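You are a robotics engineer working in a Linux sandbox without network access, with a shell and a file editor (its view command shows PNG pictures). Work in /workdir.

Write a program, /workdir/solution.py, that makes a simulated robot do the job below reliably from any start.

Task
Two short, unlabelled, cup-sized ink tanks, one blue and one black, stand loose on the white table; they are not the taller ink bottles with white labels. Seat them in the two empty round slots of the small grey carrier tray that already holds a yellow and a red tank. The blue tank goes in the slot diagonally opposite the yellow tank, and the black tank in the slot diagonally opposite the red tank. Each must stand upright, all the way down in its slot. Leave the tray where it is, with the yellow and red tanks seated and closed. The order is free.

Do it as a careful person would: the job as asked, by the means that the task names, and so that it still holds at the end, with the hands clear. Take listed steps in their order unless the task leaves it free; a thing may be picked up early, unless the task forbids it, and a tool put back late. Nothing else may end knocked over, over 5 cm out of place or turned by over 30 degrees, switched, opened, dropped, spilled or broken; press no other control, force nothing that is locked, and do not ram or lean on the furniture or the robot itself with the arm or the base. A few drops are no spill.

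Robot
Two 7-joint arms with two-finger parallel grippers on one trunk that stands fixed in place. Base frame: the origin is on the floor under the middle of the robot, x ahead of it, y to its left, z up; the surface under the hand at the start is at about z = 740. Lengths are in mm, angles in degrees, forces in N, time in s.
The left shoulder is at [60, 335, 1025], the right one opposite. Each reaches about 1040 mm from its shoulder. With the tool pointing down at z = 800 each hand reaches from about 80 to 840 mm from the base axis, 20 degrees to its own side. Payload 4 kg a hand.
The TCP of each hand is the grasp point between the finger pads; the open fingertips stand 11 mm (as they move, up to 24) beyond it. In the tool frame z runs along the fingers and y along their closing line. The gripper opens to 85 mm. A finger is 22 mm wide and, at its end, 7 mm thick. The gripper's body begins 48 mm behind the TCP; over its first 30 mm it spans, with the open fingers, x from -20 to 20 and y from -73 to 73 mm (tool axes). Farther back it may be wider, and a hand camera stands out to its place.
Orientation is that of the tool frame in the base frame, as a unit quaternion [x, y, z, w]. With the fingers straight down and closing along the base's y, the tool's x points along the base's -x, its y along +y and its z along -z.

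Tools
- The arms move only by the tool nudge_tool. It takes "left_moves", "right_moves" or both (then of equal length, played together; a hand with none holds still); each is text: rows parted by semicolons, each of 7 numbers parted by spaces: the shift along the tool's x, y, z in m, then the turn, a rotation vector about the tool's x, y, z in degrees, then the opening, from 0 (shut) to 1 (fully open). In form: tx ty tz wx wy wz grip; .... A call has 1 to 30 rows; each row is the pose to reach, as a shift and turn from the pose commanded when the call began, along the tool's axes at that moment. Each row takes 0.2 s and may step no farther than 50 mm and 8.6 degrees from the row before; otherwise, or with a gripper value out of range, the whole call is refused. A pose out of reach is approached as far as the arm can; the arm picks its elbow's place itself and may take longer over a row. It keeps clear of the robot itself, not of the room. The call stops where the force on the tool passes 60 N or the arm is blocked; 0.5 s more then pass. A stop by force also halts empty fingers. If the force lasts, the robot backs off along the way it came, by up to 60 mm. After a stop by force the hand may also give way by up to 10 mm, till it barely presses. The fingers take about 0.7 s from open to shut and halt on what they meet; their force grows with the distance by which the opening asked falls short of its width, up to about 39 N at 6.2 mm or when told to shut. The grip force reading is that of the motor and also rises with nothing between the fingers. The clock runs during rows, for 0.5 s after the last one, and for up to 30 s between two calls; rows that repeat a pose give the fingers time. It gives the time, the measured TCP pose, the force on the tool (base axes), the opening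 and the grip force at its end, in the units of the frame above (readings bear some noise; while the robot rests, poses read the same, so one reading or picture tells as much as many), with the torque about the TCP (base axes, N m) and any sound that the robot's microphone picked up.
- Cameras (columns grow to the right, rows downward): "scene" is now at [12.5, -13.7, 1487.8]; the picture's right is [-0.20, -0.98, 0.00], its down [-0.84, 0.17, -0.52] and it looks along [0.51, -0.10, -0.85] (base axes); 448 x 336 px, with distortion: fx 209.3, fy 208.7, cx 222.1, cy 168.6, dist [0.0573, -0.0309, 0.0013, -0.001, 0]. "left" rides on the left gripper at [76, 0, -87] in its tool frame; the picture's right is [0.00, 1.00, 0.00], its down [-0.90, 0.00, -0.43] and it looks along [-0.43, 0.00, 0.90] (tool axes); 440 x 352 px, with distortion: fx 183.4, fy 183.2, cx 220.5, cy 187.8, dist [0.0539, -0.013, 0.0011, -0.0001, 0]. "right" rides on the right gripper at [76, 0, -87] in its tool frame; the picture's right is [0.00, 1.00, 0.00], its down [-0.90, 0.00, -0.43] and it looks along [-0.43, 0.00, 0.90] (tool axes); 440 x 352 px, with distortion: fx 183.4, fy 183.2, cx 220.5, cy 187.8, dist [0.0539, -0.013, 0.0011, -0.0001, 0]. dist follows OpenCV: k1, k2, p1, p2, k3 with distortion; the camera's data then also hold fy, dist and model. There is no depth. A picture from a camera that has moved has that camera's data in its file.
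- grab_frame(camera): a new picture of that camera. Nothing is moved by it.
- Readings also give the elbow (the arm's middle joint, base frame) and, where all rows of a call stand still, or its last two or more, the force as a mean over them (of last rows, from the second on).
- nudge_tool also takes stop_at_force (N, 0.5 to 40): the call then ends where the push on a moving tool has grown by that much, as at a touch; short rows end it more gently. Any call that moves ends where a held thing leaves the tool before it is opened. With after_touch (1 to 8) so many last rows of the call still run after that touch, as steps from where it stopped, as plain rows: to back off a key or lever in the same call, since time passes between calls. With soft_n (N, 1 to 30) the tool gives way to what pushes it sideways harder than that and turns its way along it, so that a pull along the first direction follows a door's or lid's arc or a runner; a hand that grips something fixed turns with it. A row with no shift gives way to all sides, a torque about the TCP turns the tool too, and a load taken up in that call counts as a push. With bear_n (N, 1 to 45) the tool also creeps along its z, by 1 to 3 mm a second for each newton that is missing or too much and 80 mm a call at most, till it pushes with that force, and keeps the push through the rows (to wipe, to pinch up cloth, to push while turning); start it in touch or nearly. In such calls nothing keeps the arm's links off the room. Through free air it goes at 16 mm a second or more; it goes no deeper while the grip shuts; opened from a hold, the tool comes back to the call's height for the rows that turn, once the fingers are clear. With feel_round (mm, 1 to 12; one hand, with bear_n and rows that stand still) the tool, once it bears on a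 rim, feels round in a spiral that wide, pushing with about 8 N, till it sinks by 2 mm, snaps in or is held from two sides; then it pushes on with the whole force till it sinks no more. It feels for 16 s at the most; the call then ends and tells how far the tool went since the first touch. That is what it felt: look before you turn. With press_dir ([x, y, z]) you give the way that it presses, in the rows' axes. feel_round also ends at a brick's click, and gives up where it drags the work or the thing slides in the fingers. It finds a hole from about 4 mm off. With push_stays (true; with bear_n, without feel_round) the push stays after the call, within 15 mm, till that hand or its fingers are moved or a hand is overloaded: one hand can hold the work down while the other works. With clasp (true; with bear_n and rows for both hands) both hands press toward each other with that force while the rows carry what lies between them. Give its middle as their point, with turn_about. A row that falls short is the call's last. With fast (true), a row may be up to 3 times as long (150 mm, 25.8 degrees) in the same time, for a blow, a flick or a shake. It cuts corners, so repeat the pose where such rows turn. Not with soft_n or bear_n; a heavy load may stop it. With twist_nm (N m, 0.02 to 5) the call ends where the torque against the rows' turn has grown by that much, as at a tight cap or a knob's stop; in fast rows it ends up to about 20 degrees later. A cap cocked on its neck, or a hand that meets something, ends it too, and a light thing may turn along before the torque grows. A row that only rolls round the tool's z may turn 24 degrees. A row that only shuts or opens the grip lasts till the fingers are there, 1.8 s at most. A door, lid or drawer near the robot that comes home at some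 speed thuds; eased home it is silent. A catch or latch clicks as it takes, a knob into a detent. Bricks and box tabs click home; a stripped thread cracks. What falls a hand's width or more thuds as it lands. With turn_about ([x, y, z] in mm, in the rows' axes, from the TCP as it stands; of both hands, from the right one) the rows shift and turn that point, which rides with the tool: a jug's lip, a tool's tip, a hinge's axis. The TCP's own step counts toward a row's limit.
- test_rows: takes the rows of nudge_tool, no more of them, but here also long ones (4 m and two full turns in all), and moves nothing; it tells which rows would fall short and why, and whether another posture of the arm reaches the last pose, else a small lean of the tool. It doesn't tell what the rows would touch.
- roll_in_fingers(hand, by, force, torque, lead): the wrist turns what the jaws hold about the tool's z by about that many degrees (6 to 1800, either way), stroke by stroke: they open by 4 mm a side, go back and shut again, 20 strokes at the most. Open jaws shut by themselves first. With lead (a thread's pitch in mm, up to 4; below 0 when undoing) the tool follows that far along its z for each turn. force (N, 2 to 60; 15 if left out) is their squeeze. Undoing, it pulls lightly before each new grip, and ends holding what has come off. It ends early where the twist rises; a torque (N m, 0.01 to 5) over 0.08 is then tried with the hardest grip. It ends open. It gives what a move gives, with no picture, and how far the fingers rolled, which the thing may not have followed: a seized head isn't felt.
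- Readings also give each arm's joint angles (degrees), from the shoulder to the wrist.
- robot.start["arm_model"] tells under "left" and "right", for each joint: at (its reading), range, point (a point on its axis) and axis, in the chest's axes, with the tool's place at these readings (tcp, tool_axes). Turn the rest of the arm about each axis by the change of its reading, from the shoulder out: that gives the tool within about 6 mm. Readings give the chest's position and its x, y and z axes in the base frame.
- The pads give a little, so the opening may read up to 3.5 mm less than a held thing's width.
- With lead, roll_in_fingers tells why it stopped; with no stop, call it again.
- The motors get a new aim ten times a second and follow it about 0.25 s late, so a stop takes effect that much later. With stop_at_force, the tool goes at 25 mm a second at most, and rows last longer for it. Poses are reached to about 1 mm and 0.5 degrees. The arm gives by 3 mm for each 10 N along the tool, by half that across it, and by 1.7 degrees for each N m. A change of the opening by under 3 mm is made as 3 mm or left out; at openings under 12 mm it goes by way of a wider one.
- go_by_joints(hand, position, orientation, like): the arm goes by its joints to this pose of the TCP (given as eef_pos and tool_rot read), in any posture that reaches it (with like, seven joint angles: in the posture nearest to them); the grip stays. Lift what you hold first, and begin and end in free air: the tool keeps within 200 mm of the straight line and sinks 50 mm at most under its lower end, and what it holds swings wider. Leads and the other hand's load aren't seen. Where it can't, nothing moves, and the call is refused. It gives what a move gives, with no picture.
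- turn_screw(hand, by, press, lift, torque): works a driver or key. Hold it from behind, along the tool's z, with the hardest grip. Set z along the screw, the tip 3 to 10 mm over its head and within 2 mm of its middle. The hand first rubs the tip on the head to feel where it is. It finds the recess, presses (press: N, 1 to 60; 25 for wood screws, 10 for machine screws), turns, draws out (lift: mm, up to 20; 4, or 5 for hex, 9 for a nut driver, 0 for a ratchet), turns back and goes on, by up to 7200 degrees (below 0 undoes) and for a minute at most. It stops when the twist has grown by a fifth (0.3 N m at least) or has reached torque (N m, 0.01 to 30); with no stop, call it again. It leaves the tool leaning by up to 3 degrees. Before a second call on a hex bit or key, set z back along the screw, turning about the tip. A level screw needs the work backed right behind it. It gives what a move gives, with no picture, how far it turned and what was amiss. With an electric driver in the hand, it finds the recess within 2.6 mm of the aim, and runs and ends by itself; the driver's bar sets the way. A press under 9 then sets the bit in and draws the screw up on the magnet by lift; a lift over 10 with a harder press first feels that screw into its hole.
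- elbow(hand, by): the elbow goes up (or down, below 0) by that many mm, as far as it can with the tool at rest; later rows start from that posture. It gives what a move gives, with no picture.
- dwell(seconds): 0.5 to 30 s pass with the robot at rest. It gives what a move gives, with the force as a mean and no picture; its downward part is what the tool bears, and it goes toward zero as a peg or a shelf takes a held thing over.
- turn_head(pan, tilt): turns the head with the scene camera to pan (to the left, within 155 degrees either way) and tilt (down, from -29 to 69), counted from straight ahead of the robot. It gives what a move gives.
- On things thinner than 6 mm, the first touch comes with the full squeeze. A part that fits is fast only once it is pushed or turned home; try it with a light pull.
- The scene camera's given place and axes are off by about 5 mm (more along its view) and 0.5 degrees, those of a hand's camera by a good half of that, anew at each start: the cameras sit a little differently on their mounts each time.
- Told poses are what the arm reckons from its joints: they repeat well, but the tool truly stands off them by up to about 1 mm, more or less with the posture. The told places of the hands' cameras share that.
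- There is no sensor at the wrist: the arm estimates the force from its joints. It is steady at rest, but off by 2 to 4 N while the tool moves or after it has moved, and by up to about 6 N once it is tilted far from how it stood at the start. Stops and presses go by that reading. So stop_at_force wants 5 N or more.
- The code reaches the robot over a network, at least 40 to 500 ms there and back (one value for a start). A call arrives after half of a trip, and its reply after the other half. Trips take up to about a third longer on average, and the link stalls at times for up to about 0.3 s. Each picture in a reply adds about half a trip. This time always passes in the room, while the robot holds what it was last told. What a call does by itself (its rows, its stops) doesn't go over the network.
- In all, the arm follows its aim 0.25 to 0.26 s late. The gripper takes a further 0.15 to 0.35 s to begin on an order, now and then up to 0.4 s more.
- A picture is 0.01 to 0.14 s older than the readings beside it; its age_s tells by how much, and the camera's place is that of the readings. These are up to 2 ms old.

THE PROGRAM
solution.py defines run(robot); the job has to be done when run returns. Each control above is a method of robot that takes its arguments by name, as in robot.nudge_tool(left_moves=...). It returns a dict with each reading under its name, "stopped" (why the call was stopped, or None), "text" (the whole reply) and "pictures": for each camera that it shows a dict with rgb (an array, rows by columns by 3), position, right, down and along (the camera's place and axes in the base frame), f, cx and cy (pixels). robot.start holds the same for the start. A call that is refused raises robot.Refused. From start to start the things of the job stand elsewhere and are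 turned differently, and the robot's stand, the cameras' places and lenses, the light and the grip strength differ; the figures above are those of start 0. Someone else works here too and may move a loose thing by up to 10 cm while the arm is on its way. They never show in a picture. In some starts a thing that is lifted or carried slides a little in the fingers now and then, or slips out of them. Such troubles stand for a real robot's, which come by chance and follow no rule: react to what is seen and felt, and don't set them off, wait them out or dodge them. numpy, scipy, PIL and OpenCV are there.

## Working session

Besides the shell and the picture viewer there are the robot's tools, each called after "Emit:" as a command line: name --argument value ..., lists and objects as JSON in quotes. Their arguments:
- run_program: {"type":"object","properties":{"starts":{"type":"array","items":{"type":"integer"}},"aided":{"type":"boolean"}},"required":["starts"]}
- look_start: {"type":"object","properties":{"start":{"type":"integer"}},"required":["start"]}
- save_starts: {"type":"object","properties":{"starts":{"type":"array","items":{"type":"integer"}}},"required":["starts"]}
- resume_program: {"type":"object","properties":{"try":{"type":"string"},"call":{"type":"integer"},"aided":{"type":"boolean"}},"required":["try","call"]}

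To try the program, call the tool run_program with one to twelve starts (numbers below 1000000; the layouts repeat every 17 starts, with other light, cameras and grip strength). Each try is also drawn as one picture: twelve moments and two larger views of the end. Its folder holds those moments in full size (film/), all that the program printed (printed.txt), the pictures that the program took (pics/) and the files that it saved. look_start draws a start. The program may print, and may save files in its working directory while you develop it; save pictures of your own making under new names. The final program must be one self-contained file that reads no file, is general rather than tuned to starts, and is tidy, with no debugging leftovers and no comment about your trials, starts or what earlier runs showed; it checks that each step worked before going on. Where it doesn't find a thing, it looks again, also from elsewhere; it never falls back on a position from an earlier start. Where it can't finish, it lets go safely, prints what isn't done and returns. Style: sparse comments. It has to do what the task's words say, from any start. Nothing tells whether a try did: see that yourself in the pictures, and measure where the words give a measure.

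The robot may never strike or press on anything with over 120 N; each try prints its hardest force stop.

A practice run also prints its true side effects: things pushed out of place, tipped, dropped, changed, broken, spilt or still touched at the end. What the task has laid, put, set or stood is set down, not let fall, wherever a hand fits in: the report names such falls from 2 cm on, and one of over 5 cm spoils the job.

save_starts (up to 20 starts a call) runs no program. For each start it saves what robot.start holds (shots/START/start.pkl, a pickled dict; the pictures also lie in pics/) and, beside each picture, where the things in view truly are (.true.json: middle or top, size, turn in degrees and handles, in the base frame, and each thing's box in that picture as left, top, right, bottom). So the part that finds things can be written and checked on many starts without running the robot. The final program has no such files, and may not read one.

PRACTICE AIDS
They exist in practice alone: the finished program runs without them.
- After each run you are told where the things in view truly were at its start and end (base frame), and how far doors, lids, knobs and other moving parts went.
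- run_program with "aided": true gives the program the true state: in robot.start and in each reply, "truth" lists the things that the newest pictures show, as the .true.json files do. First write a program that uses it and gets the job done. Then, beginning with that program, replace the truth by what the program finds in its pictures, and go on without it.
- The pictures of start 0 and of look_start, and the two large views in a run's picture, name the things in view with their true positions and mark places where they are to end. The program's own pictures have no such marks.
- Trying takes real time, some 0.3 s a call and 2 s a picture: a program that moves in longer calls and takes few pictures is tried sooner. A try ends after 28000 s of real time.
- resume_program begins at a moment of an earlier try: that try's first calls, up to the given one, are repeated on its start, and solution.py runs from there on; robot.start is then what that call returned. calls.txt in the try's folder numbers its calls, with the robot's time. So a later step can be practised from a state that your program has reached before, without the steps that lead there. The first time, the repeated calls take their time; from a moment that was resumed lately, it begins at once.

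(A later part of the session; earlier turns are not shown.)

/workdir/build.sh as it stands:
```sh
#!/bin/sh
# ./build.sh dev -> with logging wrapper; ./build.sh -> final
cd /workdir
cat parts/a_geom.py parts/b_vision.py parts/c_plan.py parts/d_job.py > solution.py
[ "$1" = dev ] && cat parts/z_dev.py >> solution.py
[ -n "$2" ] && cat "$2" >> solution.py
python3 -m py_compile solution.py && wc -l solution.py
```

```bash
cd /workdir && cat parts/d_job.py
```

```text
# ---------------------------------------------------------------- moving

# Stances with y and az counted outward.
REST, REST_JOINTS = (420, 430, 1010, 0, 25), [-5, 1, -19, 121, 11, 34, -23]
OUTLOOKS = {"left": [REST, (400, 270, 1000, 0, 25), (580, 240, 1000, 0, 28)],
            "right": [(400, 270, 1000, 0, 25), (580, 240, 1000, 0, 28), (560, -20, 1000, 0, 28), (410, 0, 1000, 0, 22)]}
MORE_OUTLOOKS = dict.fromkeys(SIDE, [(640, 340, 1060, 0, 25), (620, 60, 1060, -15, 25), (340, 120, 1080, 0, 15)])


def mirrored(hand, stance):
    return np.array(stance, float) * (1, SIDE[hand], 1, SIDE[hand], 1)


class Arm:
    """One hand. Rows count from the pose last commanded, which is tracked in aim."""

    def __init__(self, robot, hand):
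        self.robot, self.hand, self.reply = robot, hand, robot.start
        self.opening, self.mount, self.camera_offsets = WIDE, np.zeros(6), []
        self.resync(-180 * SIDE[hand])

    @property
    def pose(self):
        return Pose(np.array(self.reply[f"{self.hand}_eef_pos"], float),
                    Rotation.from_quat(self.reply[f"{self.hand}_tool_rot"]).as_matrix())

    @property
    def width(self):
        return self.reply[f"{self.hand}_grip_width"]

    @property
    def holding(self):
        return self.opening == 0 and self.width > 6

    @property
    def wound_up(self):
        return abs(self.reply[f"{self.hand}_joint angles"][6]) > 135

    def resync(self, near_az):
        self.aim = self.pose
        _, y, z = self.aim.axes.T
        az = near_az + wrap(bearing(y) + 90 - near_az)
        self.stance = np.array([*self.aim.p, az, np.degrees(np.arctan2(z @ heading(az), -z[2]))])

    def rows(self, stances):
        rows = [(*self.aim.to_local(pose.p) / 1000, *self.aim.turn_to(pose), self.opening / WIDE)
                for pose in map(Pose.of, stances)]
        return {f"{self.hand}_moves": ";".join(" ".join(f"{v:.5f}" for v in row) for row in rows)}

    def can_reach(self, stances):
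        path = between([self.stance, *stances], 400, 40)[1:]
        return "short" not in self.robot.test_rows(**self.rows(path))["text"]

    def move(self, *stances, step=35.0, **options):
        """Whether the hand got there."""
        path, loaded = between([self.stance, *stances], step), self.holding
        for first in range(0, len(path) - 1, 24):
            part = path[first:first + 25]
            self.reply = self.robot.nudge_tool(**self.rows([*part, part[-1]]), **options)
            goal, now = Pose.of(part[-1]), self.pose
            if self.reply["stopped"] or np.linalg.norm(now.p - goal.p) > 5 or np.linalg.norm(goal.turn_to(now)) > 3:
                self.resync(part[:, 3].mean())
                if loaded and not self.holding:
                    raise Trouble("the tank slipped out")
                return False
            self.aim = Pose(goal.p + 0.3 * (now.p - goal.p), goal.axes @ spin(goal.turn_to(now), 0.3))
            self.stance = part[-1]
        return True

    def go(self, *stances, **options):
        if self.move(*stances, **options):
            return
        lagging = not self.reply["stopped"] and np.linalg.norm((self.stance - stances[-1])[:3]) < 15
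        if not (lagging and self.move(stances[-1], **options)):
            raise Blocked(f"the {self.hand} hand {'met something' if self.reply['stopped'] else 'fell short'}")

    def travel(self, stance):
        """Over the top of everything near the work; upright first where the elbow would fold too far."""
        height = max(TRAVEL, min(self.stance[2], stance[2]))
        start, end = (s + RISE * max(height - s[2], 0) for s in (self.stance, stance))
        ways = [start, end], [start, np.append(start[:4], 20), end]
        self.go(*max(ways, key=lambda way: min(reach(self.hand, between(way, 20)[1:]).min(), 5)), stance)
        self.raise_elbow()

    def go_level(self, stance):
        if apart(stance, self.stance) > 0.5:
            self.go(stance + RISE * (self.stance[2] - stance[2]), step=15)

    def lift_to(self, height):
        if height > self.stance[2] + 1:
            self.go(self.stance + RISE * (height - self.stance[2]), step=20)

    def rest(self):
        """Back to a plain posture before the shoulder."""
        stance = mirrored(self.hand, REST)
        if self.stance[2] < TRAVEL + 100:
            try:
                self.travel(stance)
            except Trouble:
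                self.move(self.stance + RISE * (stance[2] - self.stance[2]))
        try:
            self.reply = self.robot.go_by_joints(hand=self.hand, position=list(stance[:3]), like=REST_JOINTS,
                                                 orientation=list(Rotation.from_matrix(tool_axes(stance)).as_quat()))
            self.resync(0)
        except self.robot.Refused:
            self.travel(stance)

    def raise_elbow(self):
        """The arm swings its elbow aside when the wrist is nearly straight; bring it back on top."""
        stance, across = self.stance, heading(natural_az(self.hand, self.aim.to_base(-WRIST * UP)) + 90)
        for _ in range(2):
            if abs(across @ (self.reply[f"{self.hand}_elbow"] - shoulder(self.hand))) > 60:
                self.reply = self.robot.elbow(hand=self.hand, by=200)
                self.resync(stance[3])
                self.go(stance)

    def grip(self, opening):
        self.opening = opening
        row = f"0 0 0 0 0 0 {opening / WIDE:.3f}"
        self.reply = self.robot.nudge_tool(**{f"{self.hand}_moves": f"{row};{row}"})

    def touch_down(self, expected):
        """Go down till the hand or its tank bears, and give its height then. An early stop is tried again."""
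        goal, before = self.stance + RISE * (expected - 10 - self.stance[2]), np.inf
        for _ in range(4):
            if self.move(goal, step=2.0, stop_at_force=6):
                raise Trouble("nothing was felt where it should be")
            height = self.pose.p[2]
            if height < expected + 1.5 or height > before - 1.5:
                break
            before = height
            self.move(self.stance + RISE * 3)
        return height

    def release(self, opening=AJAR, back=0.0):
        self.grip(opening)
        away = shifted(self.stance, -back)
        self.go(away, away + RISE * max(TRAVEL - away[2], 0), step=25)

    def look(self):
        picture = self.robot.grab_frame(camera=self.hand)["pictures"][self.hand]
        position = np.array(picture["position"], float)
        self.camera_offsets.append(position - self.pose.to_base(CAMERA.p))
        axes = np.column_stack([picture[k] for k in ("right", "down", "along")])
        return View(picture, Pose(position - np.mean(self.camera_offsets, 0), axes), self.width, self.mount)

    def look_from(self, stance):
        self.travel(stance)
        if self.opening < WIDE:
            self.grip(WIDE)
        return self.look()


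class Hold:
    """Follows a held tank from picture to picture as it slides in the fingers."""

    def __init__(self, arm, view, tank):
        self.arm, self.view, self.lying, self.width = arm, view, tank.lying, arm.width
        self.foot, self.slide = view.tool.to_local(tank.p), 0.0

    def check(self):
        alike = 1.0
        if not self.lying:
            last, self.view = self.view, self.arm.look()
            slide, alike = slide_between(last, self.view, last.tool.to_base(self.foot) - self.slide * UP)
            self.slide += slide
        if alike < 0.35 or self.slide > 11 or abs(self.arm.width - self.width) > 1.2:
            raise Trouble("the tank slipped")


# ---------------------------------------------------------------- the job

# Offsets from the slot's middle (ahead, left) to feel at; the second is surely on the rim.
RIM_TRIES = [(0, 0), (-6, 0), (0, 0), (2, 0), (-2, 0), (0, 2), (0, -2), (0, 0)]


def under(stance):
    """The tank as it stands if the hand sets it down from here."""
    return Tank(np.append(shifted(stance, SHALLOW)[:2], TABLE))


class Job:
    def __init__(self, robot):
        self.arms = {hand: Arm(robot, hand) for hand in SIDE}
        self.main = self.active = self.arms["right"]
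        self.tray = self.desk = None
        self.tray_measured, self.checked = False, True
        self.tanks, self.seated, self.bumps = {}, [], []
        self.ruled_out, self.leeway = {c: [] for c in COLOURS}, dict.fromkeys(COLOURS, 1.0)

    def use(self, arm):
        """Make room for this arm."""
        if arm is not self.active:
            self.active.rest()
            self.active = arm
        return arm

    def place_tray(self, tray):
        self.tray = tray
        self.tanks.update({colour: Tank(tray.slot(colour)) for colour in self.seated})

    def survey(self):
        views = []
        for outlooks in (OUTLOOKS, MORE_OUTLOOKS):
            for hand, places in outlooks.items():
                arm = self.use(self.arms[hand])
                views += [arm.look_from(mirrored(hand, place)) for place in places]
            patch = Patch(views, (400, -520), (1000, 560), 3.0)
            score, tray = patch.find_tray()
            if score < 0.25:
                continue
            if not self.tray_measured or apart(tray.p, self.tray.p) > 12:
                self.place_tray(tray)
                self.tray_measured = False
            for colour in COLOURS[len(self.seated):]:
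                score, self.tanks[colour] = patch.find_tank(colour, self.tray, self.ruled_out[colour])
                if score < 0.35:
                    del self.tanks[colour]
            self.desk = Desk(views, self.tray, self.tanks.values())
            if len(self.tanks) == len(COLOURS):
                return
        if self.desk is None:
            raise Trouble("the tray is not in sight")

    def feet(self):
        return [tank.spine()[0] for tank in self.tanks.values()]

    def on_table(self, colour):
        return apart(self.tanks[colour].p, self.tray.p) > 70

    def measure_tray(self):
        self.main = max(self.arms.values(), key=lambda a: reach(a.hand, seat_stance(self.tray, "blue")))
        arm = self.use(self.main)
        az, side = self.tray.entry("black"), self.tray.side
        views = [arm.look_from(stance_at(self.tray.p, az + side * turn, back, rise, tilt))
                 for turn, back, rise, tilt in ((-35, 130, 145, 45), (0, 190, 230, 35), (0, 125, 135, 45))]
        tray, mount, fit = calibrate(views, self.tray, self.feet())
        if fit < 0.6:
            self.desk = None
            raise Trouble("the tray's slots are not clear to see")
        self.place_tray(tray)
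        arm.mount, self.tray_measured = mount, True

    def inspect(self, colour):
        """Look at a tank from both sides and from above; False if it is far off and needs another look."""
        p = np.append(self.tanks[colour].p[:2], TABLE)

        def hover(arm):
            return stance_at(p, natural_az(arm.hand, p), SHALLOW, TRAVEL - TABLE)

        arm = self.use(max(self.arms.values(), key=lambda a: min(reach(a.hand, hover(a)), 50) + 30 * (a is self.main)))
        stances = [shifted(hover(arm), -45, aside) + RISE * 20 for aside in (70, -70)] + [hover(arm)]
        views = [arm.look_from(self.desk.drawn_in(stance)) for stance in stances]
        score, tank = Patch(views, p - 150, p + 150, 2.0).find_tank(colour, self.tray)
        if score < 0.42:
            self.ruled_out[colour] = self.ruled_out[colour][-1:] + [p]
            self.desk = None
            raise Trouble(f"the {colour} tank is not where it was")
        self.tanks[colour] = tank
        if apart(tank.p, p) > 25:
            return False
        if not tank.lying:
            self.tanks[colour] = locate(views[-1], colour, tank) or tank
        return True

    def plan(self, colour, to_tray):
        planner = Planner(self.desk, self.tray, self.tanks, colour, self.main.hand, self.bumps)
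        for plan in planner.plans(to_tray):
            arm = self.use(self.arms[plan.hand])
            if arm.can_reach([plan.grip + RISE * 80, plan.grip, *plan.path, plan.end]):
                return arm, plan
        self.desk = None
        if self.tanks[colour].lying:
            self.shove(planner.strokes())
        raise Trouble(f"no grip fits the {colour} tank")

    def shove(self, strokes):
        for hand, start, end in strokes:
            arm, above = self.use(self.arms[hand]), start + RISE * (TRAVEL - start[2])
            if arm.can_reach([above, start, end]):
                arm.grip(0)
                arm.travel(above)
                arm.go(start, end, (start + end) / 2, step=5, stop_at_force=8)
                return

    def pick(self, arm, colour, plan):
        tank = self.tanks[colour]
        above = plan.grip + RISE * (TRAVEL - plan.grip[2])
        arm.travel(self.desk.drawn_in(above))
        if arm.wound_up:
            arm.rest()
        if not still_there(arm.look_from(self.desk.drawn_in(above)), colour, tank):
            raise Trouble(f"the {colour} tank has been moved")
        arm.grip(AJAR)
        arm.go(above, plan.grip, step=5, stop_at_force=9)
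        if not tank.lying:
            seen = locate(arm.look(), colour, tank)
            if seen is None or apart(seen.p, tank.p) > 9:
                raise Trouble(f"the {colour} tank is not between the fingers")
            if apart(seen.p, tank.p) > 1.2:
                arm.go(plan.grip + np.append(seen.p - tank.p, (0, 0)))
            self.tanks[colour] = seen
        arm.grip(0)
        if not 35 < arm.width < 45:
            raise Trouble(f"the fingers did not close on the {colour} tank")

    def carry(self, arm, colour, plan, stretch):
        hold = Hold(arm, arm.look(), self.tanks[colour])
        for stance in between([plan.grip, *plan.path], stretch, 30)[1:]:
            arm.go(stance, step=18)
            self.tanks[colour] = under(arm.stance)
            hold.check()
        arm.raise_elbow()

    def line_up(self, view, colour, stance):
        """The held tank stands before its slot and the view shows both. Gives the shift that brings them together."""
        tank, fit = fit_tank(view, colour, under(stance), 2.0)
        self.tanks[colour] = tank
        self.tray, tray_fit = fit_tray(view, self.tray, self.feet())
        if fit < 0.2 or abs((tank.p - view.tool.p) @ heading(stance[3]) - SHALLOW) > 3:
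            raise Trouble(f"the {colour} tank has shifted in the fingers")
        if tray_fit < 0.5:
            self.tray_measured = False
            raise Trouble("the tray is not where it was")
        return self.tray.slot(colour) - tank.p

    def approach(self, arm, over, hold):
        for short in (64, 50, 34, 17, 0):
            arm.lift_to(over[2] + max(hold.slide, 0) + SLOT_RIM + 10)
            arm.go_level(shifted(over, -short))
            hold.check()

    def lower(self, arm, colour, over, slide):
        """The slot's floor is felt as lying lower than its rim. The rim's height is known from the
        table, or felt anew if the tank has slid."""
        height, rim = over[2] + SLOT_FLOOR + slide, over[2] + SLOT_RIM + 0.3
        for offset in RIM_TRIES:
            arm.lift_to(height + 9)
            arm.go_level(shifted(over, *offset))
            height = arm.touch_down(rim - SLOT_RIM + SLOT_FLOOR)
            if height < rim - 1.7:
                return
            rim = max(rim, height)
        self.tray_measured = False
        raise Trouble(f"the {colour} tank did not go down in its slot")

    def seat(self, arm, colour, ground):
        """From the table before its slot into the slot, or else back to the table."""
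        before, view = arm.stance, arm.look()
        over = np.array([*(view.tool.p + self.line_up(view, colour, before))[:2], ground, *before[3:]])
        hold = Hold(arm, view, self.tanks[colour])
        try:
            self.approach(arm, over, hold)
            self.lower(arm, colour, over, max(hold.slide, 0))
        except Trouble:
            if arm.holding and apart(arm.stance, over) < 58:
                arm.lift_to(arm.stance[2] + 10)
                arm.go_level(before)
                self.tray_measured = False
            self.tanks[colour] = under(arm.stance)
            raise
        self.seated, self.checked = self.seated + [colour], False
        self.place_tray(self.tray)
        arm.release(EASED, 22)

    def feel(self, arm, colour, back, top):
        """By how much the surface under the shut fingers, back from a slot, is higher than top."""
        touch = stance_at(np.append(self.tray.slot(colour)[:2], TABLE), self.tray.entry(colour),
                          back + TIP_AHEAD, top + TIP_BELOW)
        arm.go_level(touch)
        arm.go(touch + RISE * 12)
        with suppress(Trouble):
            arm.touch_down(touch[2] + 1)
        height = arm.pose.p[2]
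        arm.lift_to(TRAVEL)
        return height - touch[2]

    def is_down(self, arm, colour):
        """A tank that is caught on the rim stands higher: feel its cap against the table."""
        table = self.feel(arm, colour, STANDOFF, 0)
        return -2.5 < self.feel(arm, colour, 0, SLOT_FLOOR + TANK_HEIGHT) - table < self.leeway[colour]

    def check_seats(self):
        """A tank that is checked a second time is allowed more of the arm's own error."""
        arm = self.use(self.main)
        arm.grip(0)
        arm.travel(shifted(seat_stance(self.tray, "black"), -STANDOFF) + RISE * (TRAVEL - TABLE - GRIP_HEIGHT))
        for index, colour in enumerate(self.seated):
            down = any(self.is_down(arm, colour) for _ in range(3))
            self.leeway[colour] = 1.6
            if not down:
                self.seated, self.checked = self.seated[:index], True
                raise Trouble(f"the {colour} tank may not stand all the way down")
        self.checked = True

    def take(self, colour, to_tray):
        """Only a tank held by its corners arrives square to its slot, so one felt by its flats is taken anew."""
        arm, plan = self.plan(colour, to_tray)
        self.pick(arm, colour, plan)
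        if plan.to_tray and self.on_table(colour) and arm.width < ON_FLATS:
            if abs(wrap(self.tanks[colour].yaw - plan.grip[3], 90)) > 32:
                self.tanks[colour].yaw = plan.grip[3]
            arm.release()
            arm, plan = self.plan(colour, to_tray)
            self.pick(arm, colour, plan)
        return arm, plan

    def advance(self, colour):
        """Take one tank one step on: out of the way, onto its foot, into reach, or into its slot."""
        blockers = [c for c, tank in self.tanks.items()
                    if c != colour and c not in self.seated and in_the_way(tank, self.tray, colour)]
        colour = (blockers + [colour])[0]
        if not self.inspect(colour):
            return
        arm, plan = self.take(colour, not blockers)
        expected, on_table = arm.pose.p[2] + plan.end[2] - plan.grip[2], self.on_table(colour)
        self.carry(arm, colour, plan, 70 if on_table else 20)
        ground = arm.touch_down(expected)
        square = arm.width > ON_FLATS or apart(plan.grip, plan.end) < 40
        if plan.to_tray and on_table and square and -2.5 < ground - expected < 8:
            self.seat(arm, colour, ground)
        else:
            self.tanks[colour] = under(arm.stance)
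            arm.release()

    def let_go(self):
        """Set down what is held and take the hand up."""
        arm = self.active
        if arm.holding:
            with suppress(Trouble):
                arm.touch_down(TABLE + 32)
        if arm.holding:
            arm.grip(EASED)
        arm.move(arm.stance + RISE * max(TRAVEL - arm.stance[2], 0), step=20)
        arm.rest()

    def step(self):
        colour = COLOURS[len(self.seated)] if self.checked else self.seated[-1]
        if self.desk is None or colour not in self.tanks:
            self.survey()
        if colour not in self.tanks:
            raise Trouble(f"the {colour} tank is not in sight")
        if not self.tray_measured:
            self.measure_tray()
        if self.checked:
            self.advance(colour)
        else:
            self.check_seats()

    def work(self):
        failures, misses = (Trouble, ValueError, self.main.robot.Refused), 0
        for arm in self.arms.values():
            with suppress(*failures):
                arm.rest()
        for _ in range(80):
            if misses > 30 or (self.checked and len(self.seated) == len(COLOURS)):
                break
            try:
                self.step()
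            except failures as trouble:
                print(f"Trying again: {trouble}")
                misses += 1
                if isinstance(trouble, Blocked):
                    self.desk = None
                    self.bumps.append(self.active.stance)
                with suppress(*failures):
                    self.let_go()
        with suppress(*failures):
            self.let_go()


def run(robot):
    job = Job(robot)
    job.work()
    for colour in COLOURS:
        if colour not in job.seated:
            print(f"Not done: the {colour} tank is not seated.")
        elif not job.checked:
            print(f"Not done: the {colour} tank is in its slot, but its height could not be checked.")
        else:
            print(f"The {colour} tank is seated.")
```

```bash
cd /workdir && ls runs | tail -14; d=$(ls -d runs/029*107* 2>/dev/null | head -1); echo $d; ls $d; cat $d/printed.txt; sed -n 1,260p $d/calls.txt | cut -c1-130 | awk 'NR>=60 && NR<=200'
```

```text
028_start3
028_start8
029_start100
029_start101
029_start102
029_start103
029_start104
029_start105
029_start106
029_start107
029_start108
029_start109
029_start110
029_start111
runs/029_start107
calls.txt
film
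film.png
pics
printed.txt
solution.py
Trying again: the tank slipped
Trying again: the right hand met something
Trying again: the tank slipped
Trying again: the tank slipped
The blue tank is seated.
The black tank is seated.
60 106.7 s go_by_joints
61 110.7 s nudge_tool
62 114.3 s elbow
63 115.5 s nudge_tool
64 115.6 s grab_frame
65 118.0 s nudge_tool
66 118.0 s grab_frame
67 120.2 s nudge_tool
68 120.2 s grab_frame
69 124.9 s nudge_tool
70 127.6 s go_by_joints
71 127.7 s test_rows
72 133.5 s nudge_tool
73 135.1 s nudge_tool
74 136.7 s nudge_tool
75 136.8 s grab_frame
76 138.3 s nudge_tool
77 143.0 s nudge_tool
78 143.1 s grab_frame
79 144.4 s nudge_tool
80 146.0 s nudge_tool
81 146.1 s grab_frame
82 148.0 s nudge_tool
83 148.1 s grab_frame
84 152.4 s nudge_tool
85 153.6 s nudge_tool
86 155.8 s nudge_tool
87 157.4 s nudge_tool
88 159.2 s nudge_tool
89 165.0 s nudge_tool
90 166.2 s nudge_tool
91 167.1 s go_by_joints
92 167.9 s go_by_joints
93 171.5 s nudge_tool
94 176.4 s elbow
95 177.6 s nudge_tool
96 177.7 s grab_frame
97 180.2 s nudge_tool
98 180.3 s grab_frame
99 182.4 s nudge_tool
100 182.6 s grab_frame
101 187.8 s nudge_tool
102 193.8 s go_by_joints
103 193.9 s test_rows
104 199.7 s nudge_tool
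105 200.9 s nudge_tool
106 202.5 s nudge_tool
107 204.1 s nudge_tool
108 204.2 s grab_frame
109 205.8 s nudge_tool
110 210.4 s nudge_tool
111 210.5 s grab_frame
112 211.8 s nudge_tool
113 213.9 s nudge_tool
114 214.0 s grab_frame
115 215.9 s nudge_tool
116 217.8 s nudge_tool
117 218.9 s nudge_tool
118 224.7 s nudge_tool
119 225.5 s go_by_joints
120 226.3 s go_by_joints
121 227.9 s nudge_tool
122 228.1 s grab_frame
123 230.6 s nudge_tool
124 230.7 s grab_frame
125 233.4 s nudge_tool
126 233.5 s grab_frame
127 236.7 s go_by_joints
128 239.1 s nudge_tool
129 241.2 s nudge_tool
130 241.2 s grab_frame
131 243.9 s nudge_tool
132 244.1 s grab_frame
133 247.2 s nudge_tool
134 247.3 s grab_frame
135 249.8 s nudge_tool
136 249.9 s grab_frame
137 258.2 s go_by_joints
138 262.2 s nudge_tool
139 264.8 s elbow
140 266.0 s nudge_tool
141 266.1 s grab_frame
142 268.6 s nudge_tool
143 268.7 s grab_frame
144 270.8 s nudge_tool
145 270.9 s grab_frame
146 275.6 s nudge_tool
147 276.4 s go_by_joints
148 276.5 s test_rows
149 282.3 s nudge_tool
150 283.9 s nudge_tool
151 284.1 s grab_frame
152 285.6 s nudge_tool
153 290.2 s nudge_tool
154 290.3 s grab_frame
155 291.6 s nudge_tool
156 293.7 s nudge_tool
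157 293.8 s grab_frame
158 295.7 s nudge_tool
159 295.8 s grab_frame
160 298.0 s nudge_tool
161 298.1 s grab_frame
162 300.3 s nudge_tool
163 300.4 s grab_frame
164 302.5 s nudge_tool
165 302.6 s grab_frame
166 304.8 s nudge_tool
167 304.9 s grab_frame
168 307.0 s nudge_tool
169 307.1 s grab_frame
170 309.3 s nudge_tool
171 309.4 s grab_frame
172 311.5 s nudge_tool
173 311.6 s grab_frame
174 313.8 s nudge_tool
175 313.9 s grab_frame
176 316.2 s elbow
177 317.4 s nudge_tool
178 318.7 s elbow
179 319.9 s nudge_tool
180 325.7 s nudge_tool
181 331.5 s nudge_tool
182 334.7 s nudge_tool
183 334.8 s grab_frame
184 336.2 s nudge_tool
185 337.6 s nudge_tool
186 337.7 s grab_frame
187 339.2 s nudge_tool
188 339.3 s grab_frame
189 341.1 s nudge_tool
190 341.2 s grab_frame
191 343.0 s nudge_tool
192 343.1 s grab_frame
193 344.8 s nudge_tool
194 344.9 s grab_frame
195 348.2 s nudge_tool
196 349.8 s nudge_tool
197 351.8 s nudge_tool
198 353.7 s nudge_tool
199 355.7 s nudge_tool
200 356.9 s elbow
```

```bash
cd /workdir && cat parts/c_plan.py; cat parts/z_dev.py
```

```text
# ---------------------------------------------------------------- planning

def shoulder(hand):
    return np.array([60.0, 335.0 * SIDE[hand], 1025.0])


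def natural_az(hand, p):
    return bearing(p - shoulder(hand))


def reach(hand, stances):
    """About how many mm the arm has to spare; the wrist twists farther inward than outward."""
    wrist = stances[..., :3] - WRIST * tool_axes(stances)[..., 2]
    span = np.linalg.norm(wrist - shoulder(hand), axis=-1)
    twist = -SIDE[hand] * (stances[..., 3] - natural_az(hand, wrist))
    return np.min([715 - span, span - 242, 3 * (twist + 140), 3 * (190 - twist)], 0)


def placed(stances, balls):
    return stances[:, None, :3] + np.einsum("nij,mj->nmi", tool_axes(stances), balls[:, :3])


def gap(stances, balls, cylinders):
    """For each stance, the least distance of balls that ride on the tool to the cylinders."""
    centres, least = placed(stances, balls), np.full((len(stances), len(balls)), 100.0)
    for foot, axis, radius, height in cylinders:
        along = (centres - foot) @ axis
        radial = np.linalg.norm(centres - foot - along[..., None] * axis, axis=-1) - radius
        axial = abs(along - height / 2) - height / 2
        outside = np.hypot(np.maximum(radial, 0), np.maximum(axial, 0))
        least = np.minimum(least, outside + np.minimum(np.maximum(radial, axial), 0) - balls[:, 3])
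    return least.min(1)


def headroom(stances, balls):
    return (placed(stances, balls)[..., 2] - balls[:, 3] - TABLE).min(1)


def in_hand(tank, grip):
    balls = tank.balls()
    return np.column_stack([Pose.of(grip).to_local(balls[:, :3]), balls[:, 3]])


class Desk:
    """The table's extent and whatever else is on it: space that no view sees the table through.

    Tall and white things escape that, so the hand also stays this side of the tray's far end."""

    LOW, HIGH, STEP = np.array([330.0, -560.0]), np.array([1020.0, 620.0]), 6.0

    def __init__(self, views, tray, tanks):
        patch = Patch(views, self.LOW, self.HIGH, self.STEP)
        self.xy, self.far_end = patch.xy, tray.p[0] + SLOT_PITCH
        seen = ndimage.binary_opening(patch.table() > 0.5, iterations=2)
        labels, _ = ndimage.label(seen)
        cells = np.argwhere(labels == np.bincount(labels[seen], minlength=1).argmax())
        top = np.zeros(seen.shape, np.uint8)
        cv2.fillConvexPoly(top, cv2.convexHull(cells[:, ::-1].astype(np.int32)), 1)
        self.inland = self.STEP * (ndimage.distance_transform_edt(top) - ndimage.distance_transform_edt(1 - top))
        solid = []
        for height in np.arange(2, 18) * self.STEP:
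            shown, visible = patch.layers("table", height)
            solid.append((shown.max(0) < 0.7) & (visible.sum(0) > 1.5) & (self.inland > 8))
        solid = np.dstack(solid)
        known = apart(self.xy, tray.p) < 75
        for tank in tanks:
            foot, axis = tank.spine()
            for along in (15, 42, 68):
                known |= apart(self.xy, foot + axis * along) < 38
        solid[known] = False
        solid = np.dstack([solid[..., :1], solid[..., :1], np.logical_or.accumulate(solid[..., ::-1], 2)[..., ::-1]])
        self.free = self.STEP * ndimage.distance_transform_edt(~solid)

    def cells(self, points):
        return np.moveaxis((points[..., :2] - self.LOW) / self.STEP, -1, 0)

    def from_edge(self, points):
        return ndimage.map_coordinates(self.inland, self.cells(points), order=1, mode="nearest")

    def from_clutter(self, points):
        level = (points[..., 2] - TABLE) / self.STEP
        free = ndimage.map_coordinates(self.free, [*self.cells(points), level], order=1, mode="nearest")
        return np.hypot(free, self.STEP * np.maximum(level - self.free.shape[2], 0))

    def too_far(self, stances, balls):
        return np.maximum((placed(stances, balls)[..., 0] + balls[:, 3]).max(1) - self.far_end, 0)

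    def crowding(self, stances, balls):
        room = (self.from_clutter(placed(stances, balls)) - balls[:, 3]).min(1)
        return np.maximum(10 - room, 0) + 5 * self.too_far(stances, balls)

    def drawn_in(self, stance):
        return stance - np.array([self.too_far(stance[None], hand_balls(WIDE))[0], 0, 0, 0, 0])


@dataclass
class Plan:
    """grip and end are the stances in which the tank is taken and stands again; path joins them."""
    hand: str
    grip: np.ndarray
    path: list
    end: np.ndarray
    to_tray: bool


class Planner:
    """Ways to take one tank a step nearer to its slot, the best first."""

    def __init__(self, desk, tray, tanks, colour, main, bumps):
        self.desk, self.tray, self.colour, self.main, self.bumps = desk, tray, colour, main, bumps
        self.tank = tanks[colour]
        self.others = [tank for c, tank in tanks.items() if c != colour]
        self.things = tray.cylinders() + [c for tank in self.others for c in tank.cylinders()]

    def grips(self, hand, backs, tilts):
        tank, natural = self.tank, natural_az(hand, self.tank.p)
        if tank.lying:
            foot, axis = tank.spine()
            grips = np.array([stance_at(foot + axis * 38, tank.yaw + turn, rise=9.5, tilt=tilt)
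                              for turn, tilt in product((-360, -180, 0, 180, 360), tilts)])
            cost = 0.2 * abs(grips[:, 3] - natural) + abs(grips[:, 4] - tilts[0])
        else:
            first = natural + wrap(tank.yaw + 45 - natural, 7.5)
            grips = np.array([stance_at(tank.p, first + turn, back, GRIP_HEIGHT)
                              for turn, back in product(np.arange(-90, 91, 7.5), backs)])
            off_corners = abs(wrap(grips[:, 3] - tank.yaw - 45, 90))
            cost = (0.4 * abs(grips[:, 3] - natural) + 0.5 * off_corners + np.maximum(off_corners - 15, 0)
                    + apart(grips, tank.p))
        balls = np.vstack([hand_balls(AJAR), hand_balls(41)])
        clear = np.min([gap(grips + RISE * rise, balls, self.things) for rise in (0, 15, 30, 50)], 0)
        spare = np.minimum(reach(hand, grips), reach(hand, grips + RISE * 80))
        cost += 6 * np.maximum(12 - clear, 0) + np.maximum(40 - spare, 0) + 2 * self.desk.crowding(grips, balls)
        for bump in self.bumps:
            cost += 80 * (apart(grips, bump) < 30) * (abs(grips[:, 3] - bump[3]) < 25)
        usable = (clear > -2) & (spare > 0) & (headroom(grips, balls) > 0) & (self.desk.too_far(grips, balls) < 28)
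        return [(c, hand, grip) for c, grip in zip(cost[usable], grips[usable])]

    def spots(self):
        """Bare places in easy reach of the main hand and out of its way at the tray, the nearest first."""
        xy = self.desk.xy[::3, ::3].reshape(-1, 2)
        spots = np.column_stack([xy, np.full(len(xy), TABLE)])
        good = (self.desk.from_edge(spots) > 60) & (self.desk.from_clutter(spots + 15 * UP) > 45)
        good &= spots[:, 0] < self.tray.p[0] - 90
        good &= reach(self.main, np.array([stance_at(p, natural_az(self.main, p), rise=80) for p in spots])) > 70
        for colour, back in product(COLOURS, (0, 60, 120)):
            good &= apart(spots, self.tray.slot(colour) - back * heading(self.tray.entry(colour))) > 125
        for tank in self.others:
            good &= apart(spots, tank.p) > 115
        spots, chosen = spots[good], []
        for p in spots[np.argsort(apart(spots, self.tank.p))]:
            if all(apart(p, q) > 45 for q in chosen):
                chosen.append(p)
        return chosen

    def route(self, hand, grip, end):
        """The best way in the air from grip to end: low, short, over the table and clear of things."""
        tank = in_hand(self.tank, grip)
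        balls = np.vstack([hand_balls(41), tank])
        ends = np.array([grip, end])
        needed = min(8, gap(ends + RISE * 15, balls, self.things).min() - 1.5)
        across = bearing(end - grip) + 90
        vias = [grip + part * (end - grip) + np.array([*(aside * heading(across)), 0, 0])
                for part, aside in product((0.25, 0.5, 0.75), (-160, -100, -50, 50, 100, 160))]
        vias += [shifted(grip, *(70 * heading(a)[:2])) for a in range(0, 360, 45)]
        best = (np.inf, None)
        for lift, via in product((30, 55, 110), [(grip + end) / 2] + vias):
            keys = np.array([grip, via, end]) + RISE * lift
            path = between(keys, 10)
            cost = apart(path[1:], path[:-1]).sum() + 6 * lift
            if cost >= best[0] or reach(hand, path).min() < 0 or headroom(path, balls).min() < 8:
                continue
            clear = gap(path, balls, self.things)
            cost += (2 * self.desk.crowding(path, balls).sum() + np.maximum(25 - clear, 0).sum()
                     + np.maximum(50 - self.desk.from_edge(path), 0).sum()
                     + 2 * np.maximum(85 - apart(placed(path, tank)[:, 1], self.tray.p), 0).sum())
            if clear.min() >= needed and cost < best[0]:
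                best = (cost, list(keys))
        return best[1]

    def transfers(self, grips, ends_for, to_tray=False):
        for _, hand, grip in sorted(grips, key=lambda g: g[0])[:8]:
            ends = np.array(ends_for(hand, grip)).reshape(-1, 5)
            balls = np.vstack([hand_balls(AJAR), in_hand(self.tank, grip)])
            spare = np.minimum(reach(hand, ends), reach(hand, ends + RISE * 100))
            usable = (spare > 5) & (gap(ends, balls, self.things) > 6)
            for end in ends[usable & (headroom(ends, hand_balls(AJAR)) > 0)][:3]:
                path = self.route(hand, grip, end)
                if path:
                    yield Plan(hand, grip, path, end, to_tray)
                    break

    def strokes(self):
        """For a lying tank that no grip fits: ways to push it into the open with shut fingers, the best first."""
        tank, fingers, found = self.tank, hand_balls(0), []
        middle = np.append(tank.p[:2], TABLE)
        for hand, way, turn in product(SIDE, range(0, 360, 15), range(-90, 91, 45)):
            natural = natural_az(hand, middle)
            through = stance_at(middle, natural + wrap(way + turn - natural), TIP_AHEAD, TIP_BELOW + 12)
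            line = through + np.outer(np.arange(-110, 70, 5), [*heading(way), 0, 0])
            stroke = line[max(np.argmax(gap(line, fingers, tank.cylinders()) < 10) - 1, 0):][:16]
            path = np.vstack([between([stroke[0] + RISE * 100, stroke[0]], 10), stroke])
            pushed = in_hand(tank, stroke[3])
            room = gap(stroke[3:], pushed, self.things)
            if (reach(hand, path).min() > 10 and gap(path, fingers, self.things).min() > 5
                    and room.min() >= min(room[0], 10) and self.desk.from_edge(placed(stroke, pushed)).min() > 30):
                cost = 5 * self.desk.crowding(stroke, np.vstack([fingers, pushed])).max() - room[-1]
                found.append((cost, hand, stroke[0], stroke[-1]))
        return [f[1:] for f in sorted(found, key=lambda f: f[0])[:5]]

    def plans(self, to_tray):
        spots, hands = self.spots(), list(SIDE)
        foot, axis = self.tank.spine()

        def before_slot(hand, grip):
            return [shifted(seat_stance(self.tray, self.colour), -STANDOFF)]

        def standing(hand, grip):
            tilt = grip[4] + 90 * self.tank.lying
            offset = tool_axes(np.array([0, 0, 0, 0, tilt])) @ Pose.of(grip).to_local(foot)
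            return [stance_at(p, natural_az(hand, p) + turn, offset[0], -offset[2], tilt)
                    for p, turn in product(spots, (0, 30, -30))]

        def lying_handier(hand, grip):
            flip = wrap(self.tank.yaw - grip[3])
            ends = [(np.array([*p[:2], grip[2], grip[3] + turn, grip[4]]), turn)
                    for p, turn in product(spots, range(-180, 181, 30))]
            return [end for end, turn in ends if any(
                reach(h, np.array([*end[:3], end[3] + flip + full, -25])) > 40
                for h, full in product(hands, (-360, 0, 360)))]

        if not self.tank.lying:
            if to_tray:
                yield from self.transfers(self.grips(self.main, [SHALLOW], ()), before_slot, True)
            spots = [p for p in spots if apart(p, foot) > 40]
            yield from self.transfers([(cost + 60 * (h != self.main), h, grip) for hand in hands for cost, h, grip
                                       in self.grips(hand, [DEEP, SHALLOW], ())], standing)
        else:
            yield from self.transfers([g for hand in hands for g in self.grips(hand, (), (-25, -32, -18))
                                       if abs(wrap(g[2][3] - self.tank.yaw)) < 90], standing)
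            yield from self.transfers([g for hand in hands for g in self.grips(hand, (), (20, 40, 0, -20, -40))],
                                      lying_handier)


def seat_stance(tray, colour):
    return stance_at(np.append(tray.slot(colour)[:2], TABLE), tray.entry(colour), SHALLOW, GRIP_HEIGHT)


def in_the_way(tank, tray, colour):
    """Whether a loose tank is where the hand works while it seats the tank of this colour."""
    seat = seat_stance(tray, colour)
    balls = np.vstack([hand_balls(AJAR), in_hand(Tank(np.append(tray.slot(colour)[:2], TABLE)), seat)])
    return gap(between([shifted(seat, -STANDOFF - 25), seat], 10), balls, tank.cylinders()).min() < 12




# ---- development wrapper
import pickle, sys, time, traceback
np.set_printoptions(precision=1, suppress=True, linewidth=200)
_run = run
_N = {'blue': 'sealed cyan ink tank', 'black': 'sealed black ink tank'}


class _Proxy:
    def __init__(s, r):
        s.r, s.start, s.Refused, s.T, s.n, s.t = r, r.start, r.Refused, {}, 0, 0
        s.f = open('full.txt', 'w'); s.pics = []

    def log(s, *a):
        print(*a, file=s.f, flush=True)

    def __getattr__(s, name):
        def call(**k):
            s.n += 1
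            o = getattr(s.r, name)(**k)
            for t in o.get('truth') or []: s.T[t['name']] = t
            if name == 'nudge_tool':
                h = 'left' if 'left_moves' in k else 'right'; s.t = o['time_s']
                extra = [l[:160] for l in o['text'].split('\n') if not l.startswith(('left_', 'right_', 'time_s', 'chest', 'head', 'stopped', 'left joints', 'right joints'))]
                s.log('    #%d' % s.n, s.t, h[0], len(k[h + '_moves'].split(';')), np.array(o[h + '_eef_pos']), 'F', np.array(o[h + '_force']), 'w', o[h + '_grip_width'], 'q', np.round(o[h + '_joint angles']).astype(int), 'e', np.round(o[h + '_elbow']).astype(int), (o['stopped'] or '')[:75], extra or '')
            elif name == 'grab_frame':
                s.log('    #%d' % s.n, 'pic', len(s.pics), [(c, s.T[n]['centre'], s.T[n]['yaw'], s.T[n]['tilt']) for c, n in _N.items() if n in s.T])
            elif name == 'test_rows':
                s.log('    #%d' % s.n, name, o['text'][:300].replace('\n', ' | '))
            else:
                h = k['hand']; s.log('    #%d' % s.n, name, h[0], np.array(o[h + '_eef_pos']), 'q', np.round(o[h + '_joint angles']).astype(int))
            return o
        return call


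def _spy(owner, name, P, show):
    f = getattr(owner, name) if owner else globals()[name]

    def g(*a, **k):
        r = f(*a, **k)
        if show(r, *a) is not None: P.log(name, show(r, *a))
        return r
    setattr(owner, name, g) if owner else globals().__setitem__(name, g)


def run(robot):
    P = _Proxy(robot)
    _spy(None, 'fit_tank', P, lambda r, *a: (a[1], r[0].p, round(r[0].yaw), round(float(r[0].half), 2), round(float(r[1]), 2)) if len(a) > 3 else None)
    _spy(None, 'locate', P, lambda r, *a: (a[1], r))
    _spy(Planner, 'strokes', P, lambda r, *a: r[:2])
    _spy(None, 'fit_tray', P, lambda r, *a: (r[0].p, round(r[0].yaw, 1), round(float(r[1]), 2)))
    _spy(None, 'calibrate', P, lambda r, *a: (r[0].p, round(r[0].yaw, 1), r[1], round(float(r[2]), 2)))
    _spy(Patch, 'find_tank', P, lambda r, *a: (a[1], round(r[0], 2), r[1]))
    _spy(Patch, 'find_tray', P, lambda r, *a: (round(r[0], 2), r[1]))
    _spy(Job, 'plan', P, lambda r, *a: (a[1], r[1]))
    _spy(Arm, 'touch_down', P, lambda r, *a: (round(float(r), 1), 'expected', round(float(a[1]), 1)))
    _spy(None, 'slide_between', P, lambda r, *a: '%.1f/%.2f' % r)
    _spy(Job, 'feel', P, lambda r, *a: round(float(r), 1))
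    _spy(None, 'still_there', P, lambda r, *a: (a[1], r))
    look = Arm.look

    def logged(self):
        v = look(self)
        P.pics.append(dict(pic=v.pic, told=(v.told.p, v.told.axes), width=self.width, mount=v.mount, hand=self.hand, T=dict(P.T), by=[f.name for f in traceback.extract_stack()[-5:-1]], n=P.n))
        return v
    Arm.look = logged
    plain = print
    globals()['print'] = lambda *a, **k: plain(*a, **k) if k else (plain('%.0fs' % P.t, *a), plain('>>>', *a, file=P.f))
    try:
        _run(P)
    finally:
        pickle.dump(P.pics, open('views.pkl', 'wb'))
```

```bash
cd /workdir && ./build.sh dev
```

```text
1298 solution.py
```

Emit:
run_program --starts '[107]' --aided true

```text
start 107: the program ran to its end; ended at 359 s after 214 calls; force stops 0; side effects: none; picture: runs/030_start107/film.png
truly, at the start (base frame, mm): sealed cyan ink tank middle [794.0, 245.0, 782.0], turned 66.0 degrees; cyan tank seat top [872.0, -72.0, 743.0], turned -90.0 degrees; sealed black ink tank middle [748.0, -106.0, 782.0], turned -35.0 degrees; black tank seat top [827.0, -72.0, 743.0], turned -90.0 degrees
truly, at the end (base frame, mm): sealed cyan ink tank middle [873.0, -73.0, 785.0], turned 95.0 degrees; cyan tank seat top [873.0, -72.0, 743.0], turned -90.0 degrees; sealed black ink tank middle [828.0, -73.0, 785.0], turned -9.0 degrees; black tank seat top [828.0, -72.0, 743.0], turned -90.0 degrees
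truly, parts that move: spray bottle trigger turns from 0 (shut) to 20 (open) degrees: -0 at the start, -0 to -0 on the way, -0 at the end; mouse button slides from 0 (shut) to 1 (open) mm: -0 at the start, -0 to -0 on the way, -0 at the end; control panel turns from 0 (shut) to 72 (open) degrees: 57 at the start, 57 to 57 on the way, 57 at the end; computer power button slides from 0 (shut) to 2 (open) mm: -0 at the start, -0 to -0 on the way, -0 at the end; output tray slides from 0 (shut) to 160 (open) mm: 160 at the start, 160 to 160 on the way, 160 at the end; scan key slides from 0 (shut) to 1 (open) mm: -0 at the start, -0 to -0 on the way, -0 at the end; power key slides from 0 (shut) to 1 (open) mm: -0 at the start, -0 to -0 on the way, -0 at the end; stop key slides from 0 (shut) to 1 (open) mm: -0 at the start, -0 to -0 on the way, -0 at the end
358s The blue tank is seated.
358s The black tank is seated.
```

```bash
cd /workdir && cat > solution.py <<'EOF'
def run(robot):
    print(robot.start["text"])
    print(robot.start["stopped"])
    robot.grab_frame(camera="right")
    r = robot.dwell(seconds=1)
    print(r["right_grip_width"], r["right_force"])
    robot.grab_frame(camera="right")
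EOF
```

```text
(no output)
```

Emit:
resume_program --try "runs/029_start107" --call 115

```text
start 107: the program ran to its end; ended at 218 s after 3 calls; force stops 0; side effects: spare cyan tank is still touched; picture: runs/031_start107/film.png
truly, at the start (base frame, mm): sealed cyan ink tank middle [794.0, 245.0, 782.0], turned 66.0 degrees; cyan tank seat top [872.0, -72.0, 743.0], turned -90.0 degrees; sealed black ink tank middle [748.0, -106.0, 782.0], turned -35.0 degrees; black tank seat top [827.0, -72.0, 743.0], turned -90.0 degrees
truly, at the end (base frame, mm): sealed cyan ink tank middle [783.0, 244.0, 784.0], turned 82.0 degrees; sealed black ink tank middle [672.0, -37.0, 782.0], turned -34.0 degrees; ink tube middle [876.0, 98.0, 821.0]; stop key middle [1013.0, 200.0, 858.0], slid to -0.0 (shut 0.0, open 1.0); colour test page middle [1010.0, 256.0, 776.0], its own corners [[1161.0, 155.0, 776.0], [1156.0, 365.0, 776.0], [859.0, 357.0, 776.0], [865.0, 147.0, 776.0]], 100% lying open; start key middle [1013.0, 168.0, 858.0], slid to -0.0 (shut 0.0, open 1.0); back key middle [1026.0, 208.0, 866.0], slid to -0.0 (shut 0.0, open 1.0); control panel middle [1028.0, 255.0, 861.0], turned to 57.0 degrees (shut 0.0, open 72.0); menu key middle [1025.0, 192.0, 866.0], slid to -0.0 (shut 0.0, open 1.0); ink key middle [1025.0, 176.0, 866.0], slid to -0.0 (shut 0.0, open 1.0); output tray middle [1025.0, 254.0, 774.0], slid to 160.0 (shut 0.0, open 160.0); yellow ink tank middle [827.0, -28.0, 782.0], turned -90.0 degrees; magenta ink tank middle [873.0, -28.0, 782.0], turned -90.0 degrees; ink tank holder middle [850.0, -50.0, 746.0], turned -90.0 degrees; spray bottle middle [855.0, 550.0, 875.0], turned -90.0 degrees; inner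 ink tube middle [1134.0, 195.0, 873.0]
truly, parts that move: spray bottle trigger turns from 0 (shut) to 20 (open) degrees: -0 at the start, -0 to -0 on the way, -0 at the end; mouse button slides from 0 (shut) to 1 (open) mm: -0 at the start, -0 to -0 on the way, -0 at the end; stop key slides from 0 (shut) to 1 (open) mm: -0 at the start, -0 to -0 on the way, -0 at the end; control panel turns from 0 (shut) to 72 (open) degrees: 57 at the start, 57 to 57 on the way, 57 at the end; output tray slides from 0 (shut) to 160 (open) mm: 160 at the start, 160 to 160 on the way, 160 at the end; start key slides from 0 (shut) to 1 (open) mm: -0 at the start, -0 to -0 on the way, -0 at the end; back key slides from 0 (shut) to 1 (open) mm: -0 at the start, -0 to -0 on the way, -0 at the end; menu key slides from 0 (shut) to 1 (open) mm: -0 at the start, -0 to -0 on the way, -0 at the end
time_s: 215.9
left_eef_pos: [419.9, 430.2, 1010.4]
left_tool_rot: [0.976, 0.0, 0.217, 0.002]
left_force: [2.0, 1.7, -1.9]
left_ft_torque: [-0.23, -0.07, -0.33]
left_grip_width: 85.2
left_finger_force: 0.1
left_joint angles: [14.7, -5.2, 36.2, 123.5, -10.1, 37.8, 28.7]
left_elbow: [29.0, 345.0, 1443.8]
right_eef_pos: [777.3, 235.1, 849.8]
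right_tool_rot: [0.882, 0.271, 0.368, -0.114]
right_force: [2.0, -0.6, 2.9]
right_ft_torque: [0.04, 0.35, -0.11]
right_grip_width: 30.9
right_finger_force: 0.1
right_joint angles: [41.0, 70.1, 5.7, 38.4, -0.6, 26.4, -6.8]
right_elbow: [361.9, -74.0, 1167.0]
right joints allow a turn about the tool's z of: [190.0, -210.0]
chest position: [-0.2, -0.1, 1024.6]
chest axes: [[1.0, 0.0, 0.0001], [0.0, 1.0, 0.0], [-0.0001, 0.0, 1.0]]
head pan, tilt: [-0.8, 44.4]
stopped in row 6 (right hand): the held thing left the tool; the commanded pose is now the measured one
stopped in row 6 (right hand): the held thing left the tool; the commanded pose is now the measured one
0.0 [2.2, -0.3, 1.4]
```

```bash
cd /workdir && ./build.sh && cmp solution.py final_v1.py && ls runs/029_start107/pics | head -80
```

```text
1225 solution.py
000_left.json
000_left.png
000_right.json
000_right.png
000_scene.json
000_scene.png
007_left.json
007_left.png
010_left.json
010_left.png
012_left.json
012_left.png
016_right.json
016_right.png
019_right.json
019_right.png
021_right.json
021_right.png
024_right.json
024_right.png
027_right.json
027_right.png
032_right.json
032_right.png
037_right.json
037_right.png
042_right.json
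042_right.png
047_right.json
047_right.png
049_right.json
049_right.png
054_right.json
054_right.png
058_right.json
058_right.png
060_right.json
060_right.png
062_right.json
062_right.png
065_right.json
065_right.png
067_right.json
067_right.png
069_right.json
069_right.png
081_left.json
081_left.png
084_left.json
084_left.png
086_left.json
086_left.png
095_right.json
095_right.png
099_right.json
099_right.png
102_right.json
102_right.png
104_right.json
104_right.png
120_left.json
120_left.png
122_left.json
122_left.png
124_left.json
124_left.png
134_right.json
134_right.png
138_right.json
138_right.png
141_right.json
141_right.png
150_left.json
150_left.png
152_left.json
152_left.png
154_left.json
154_left.png
159_right.json
159_right.png
```

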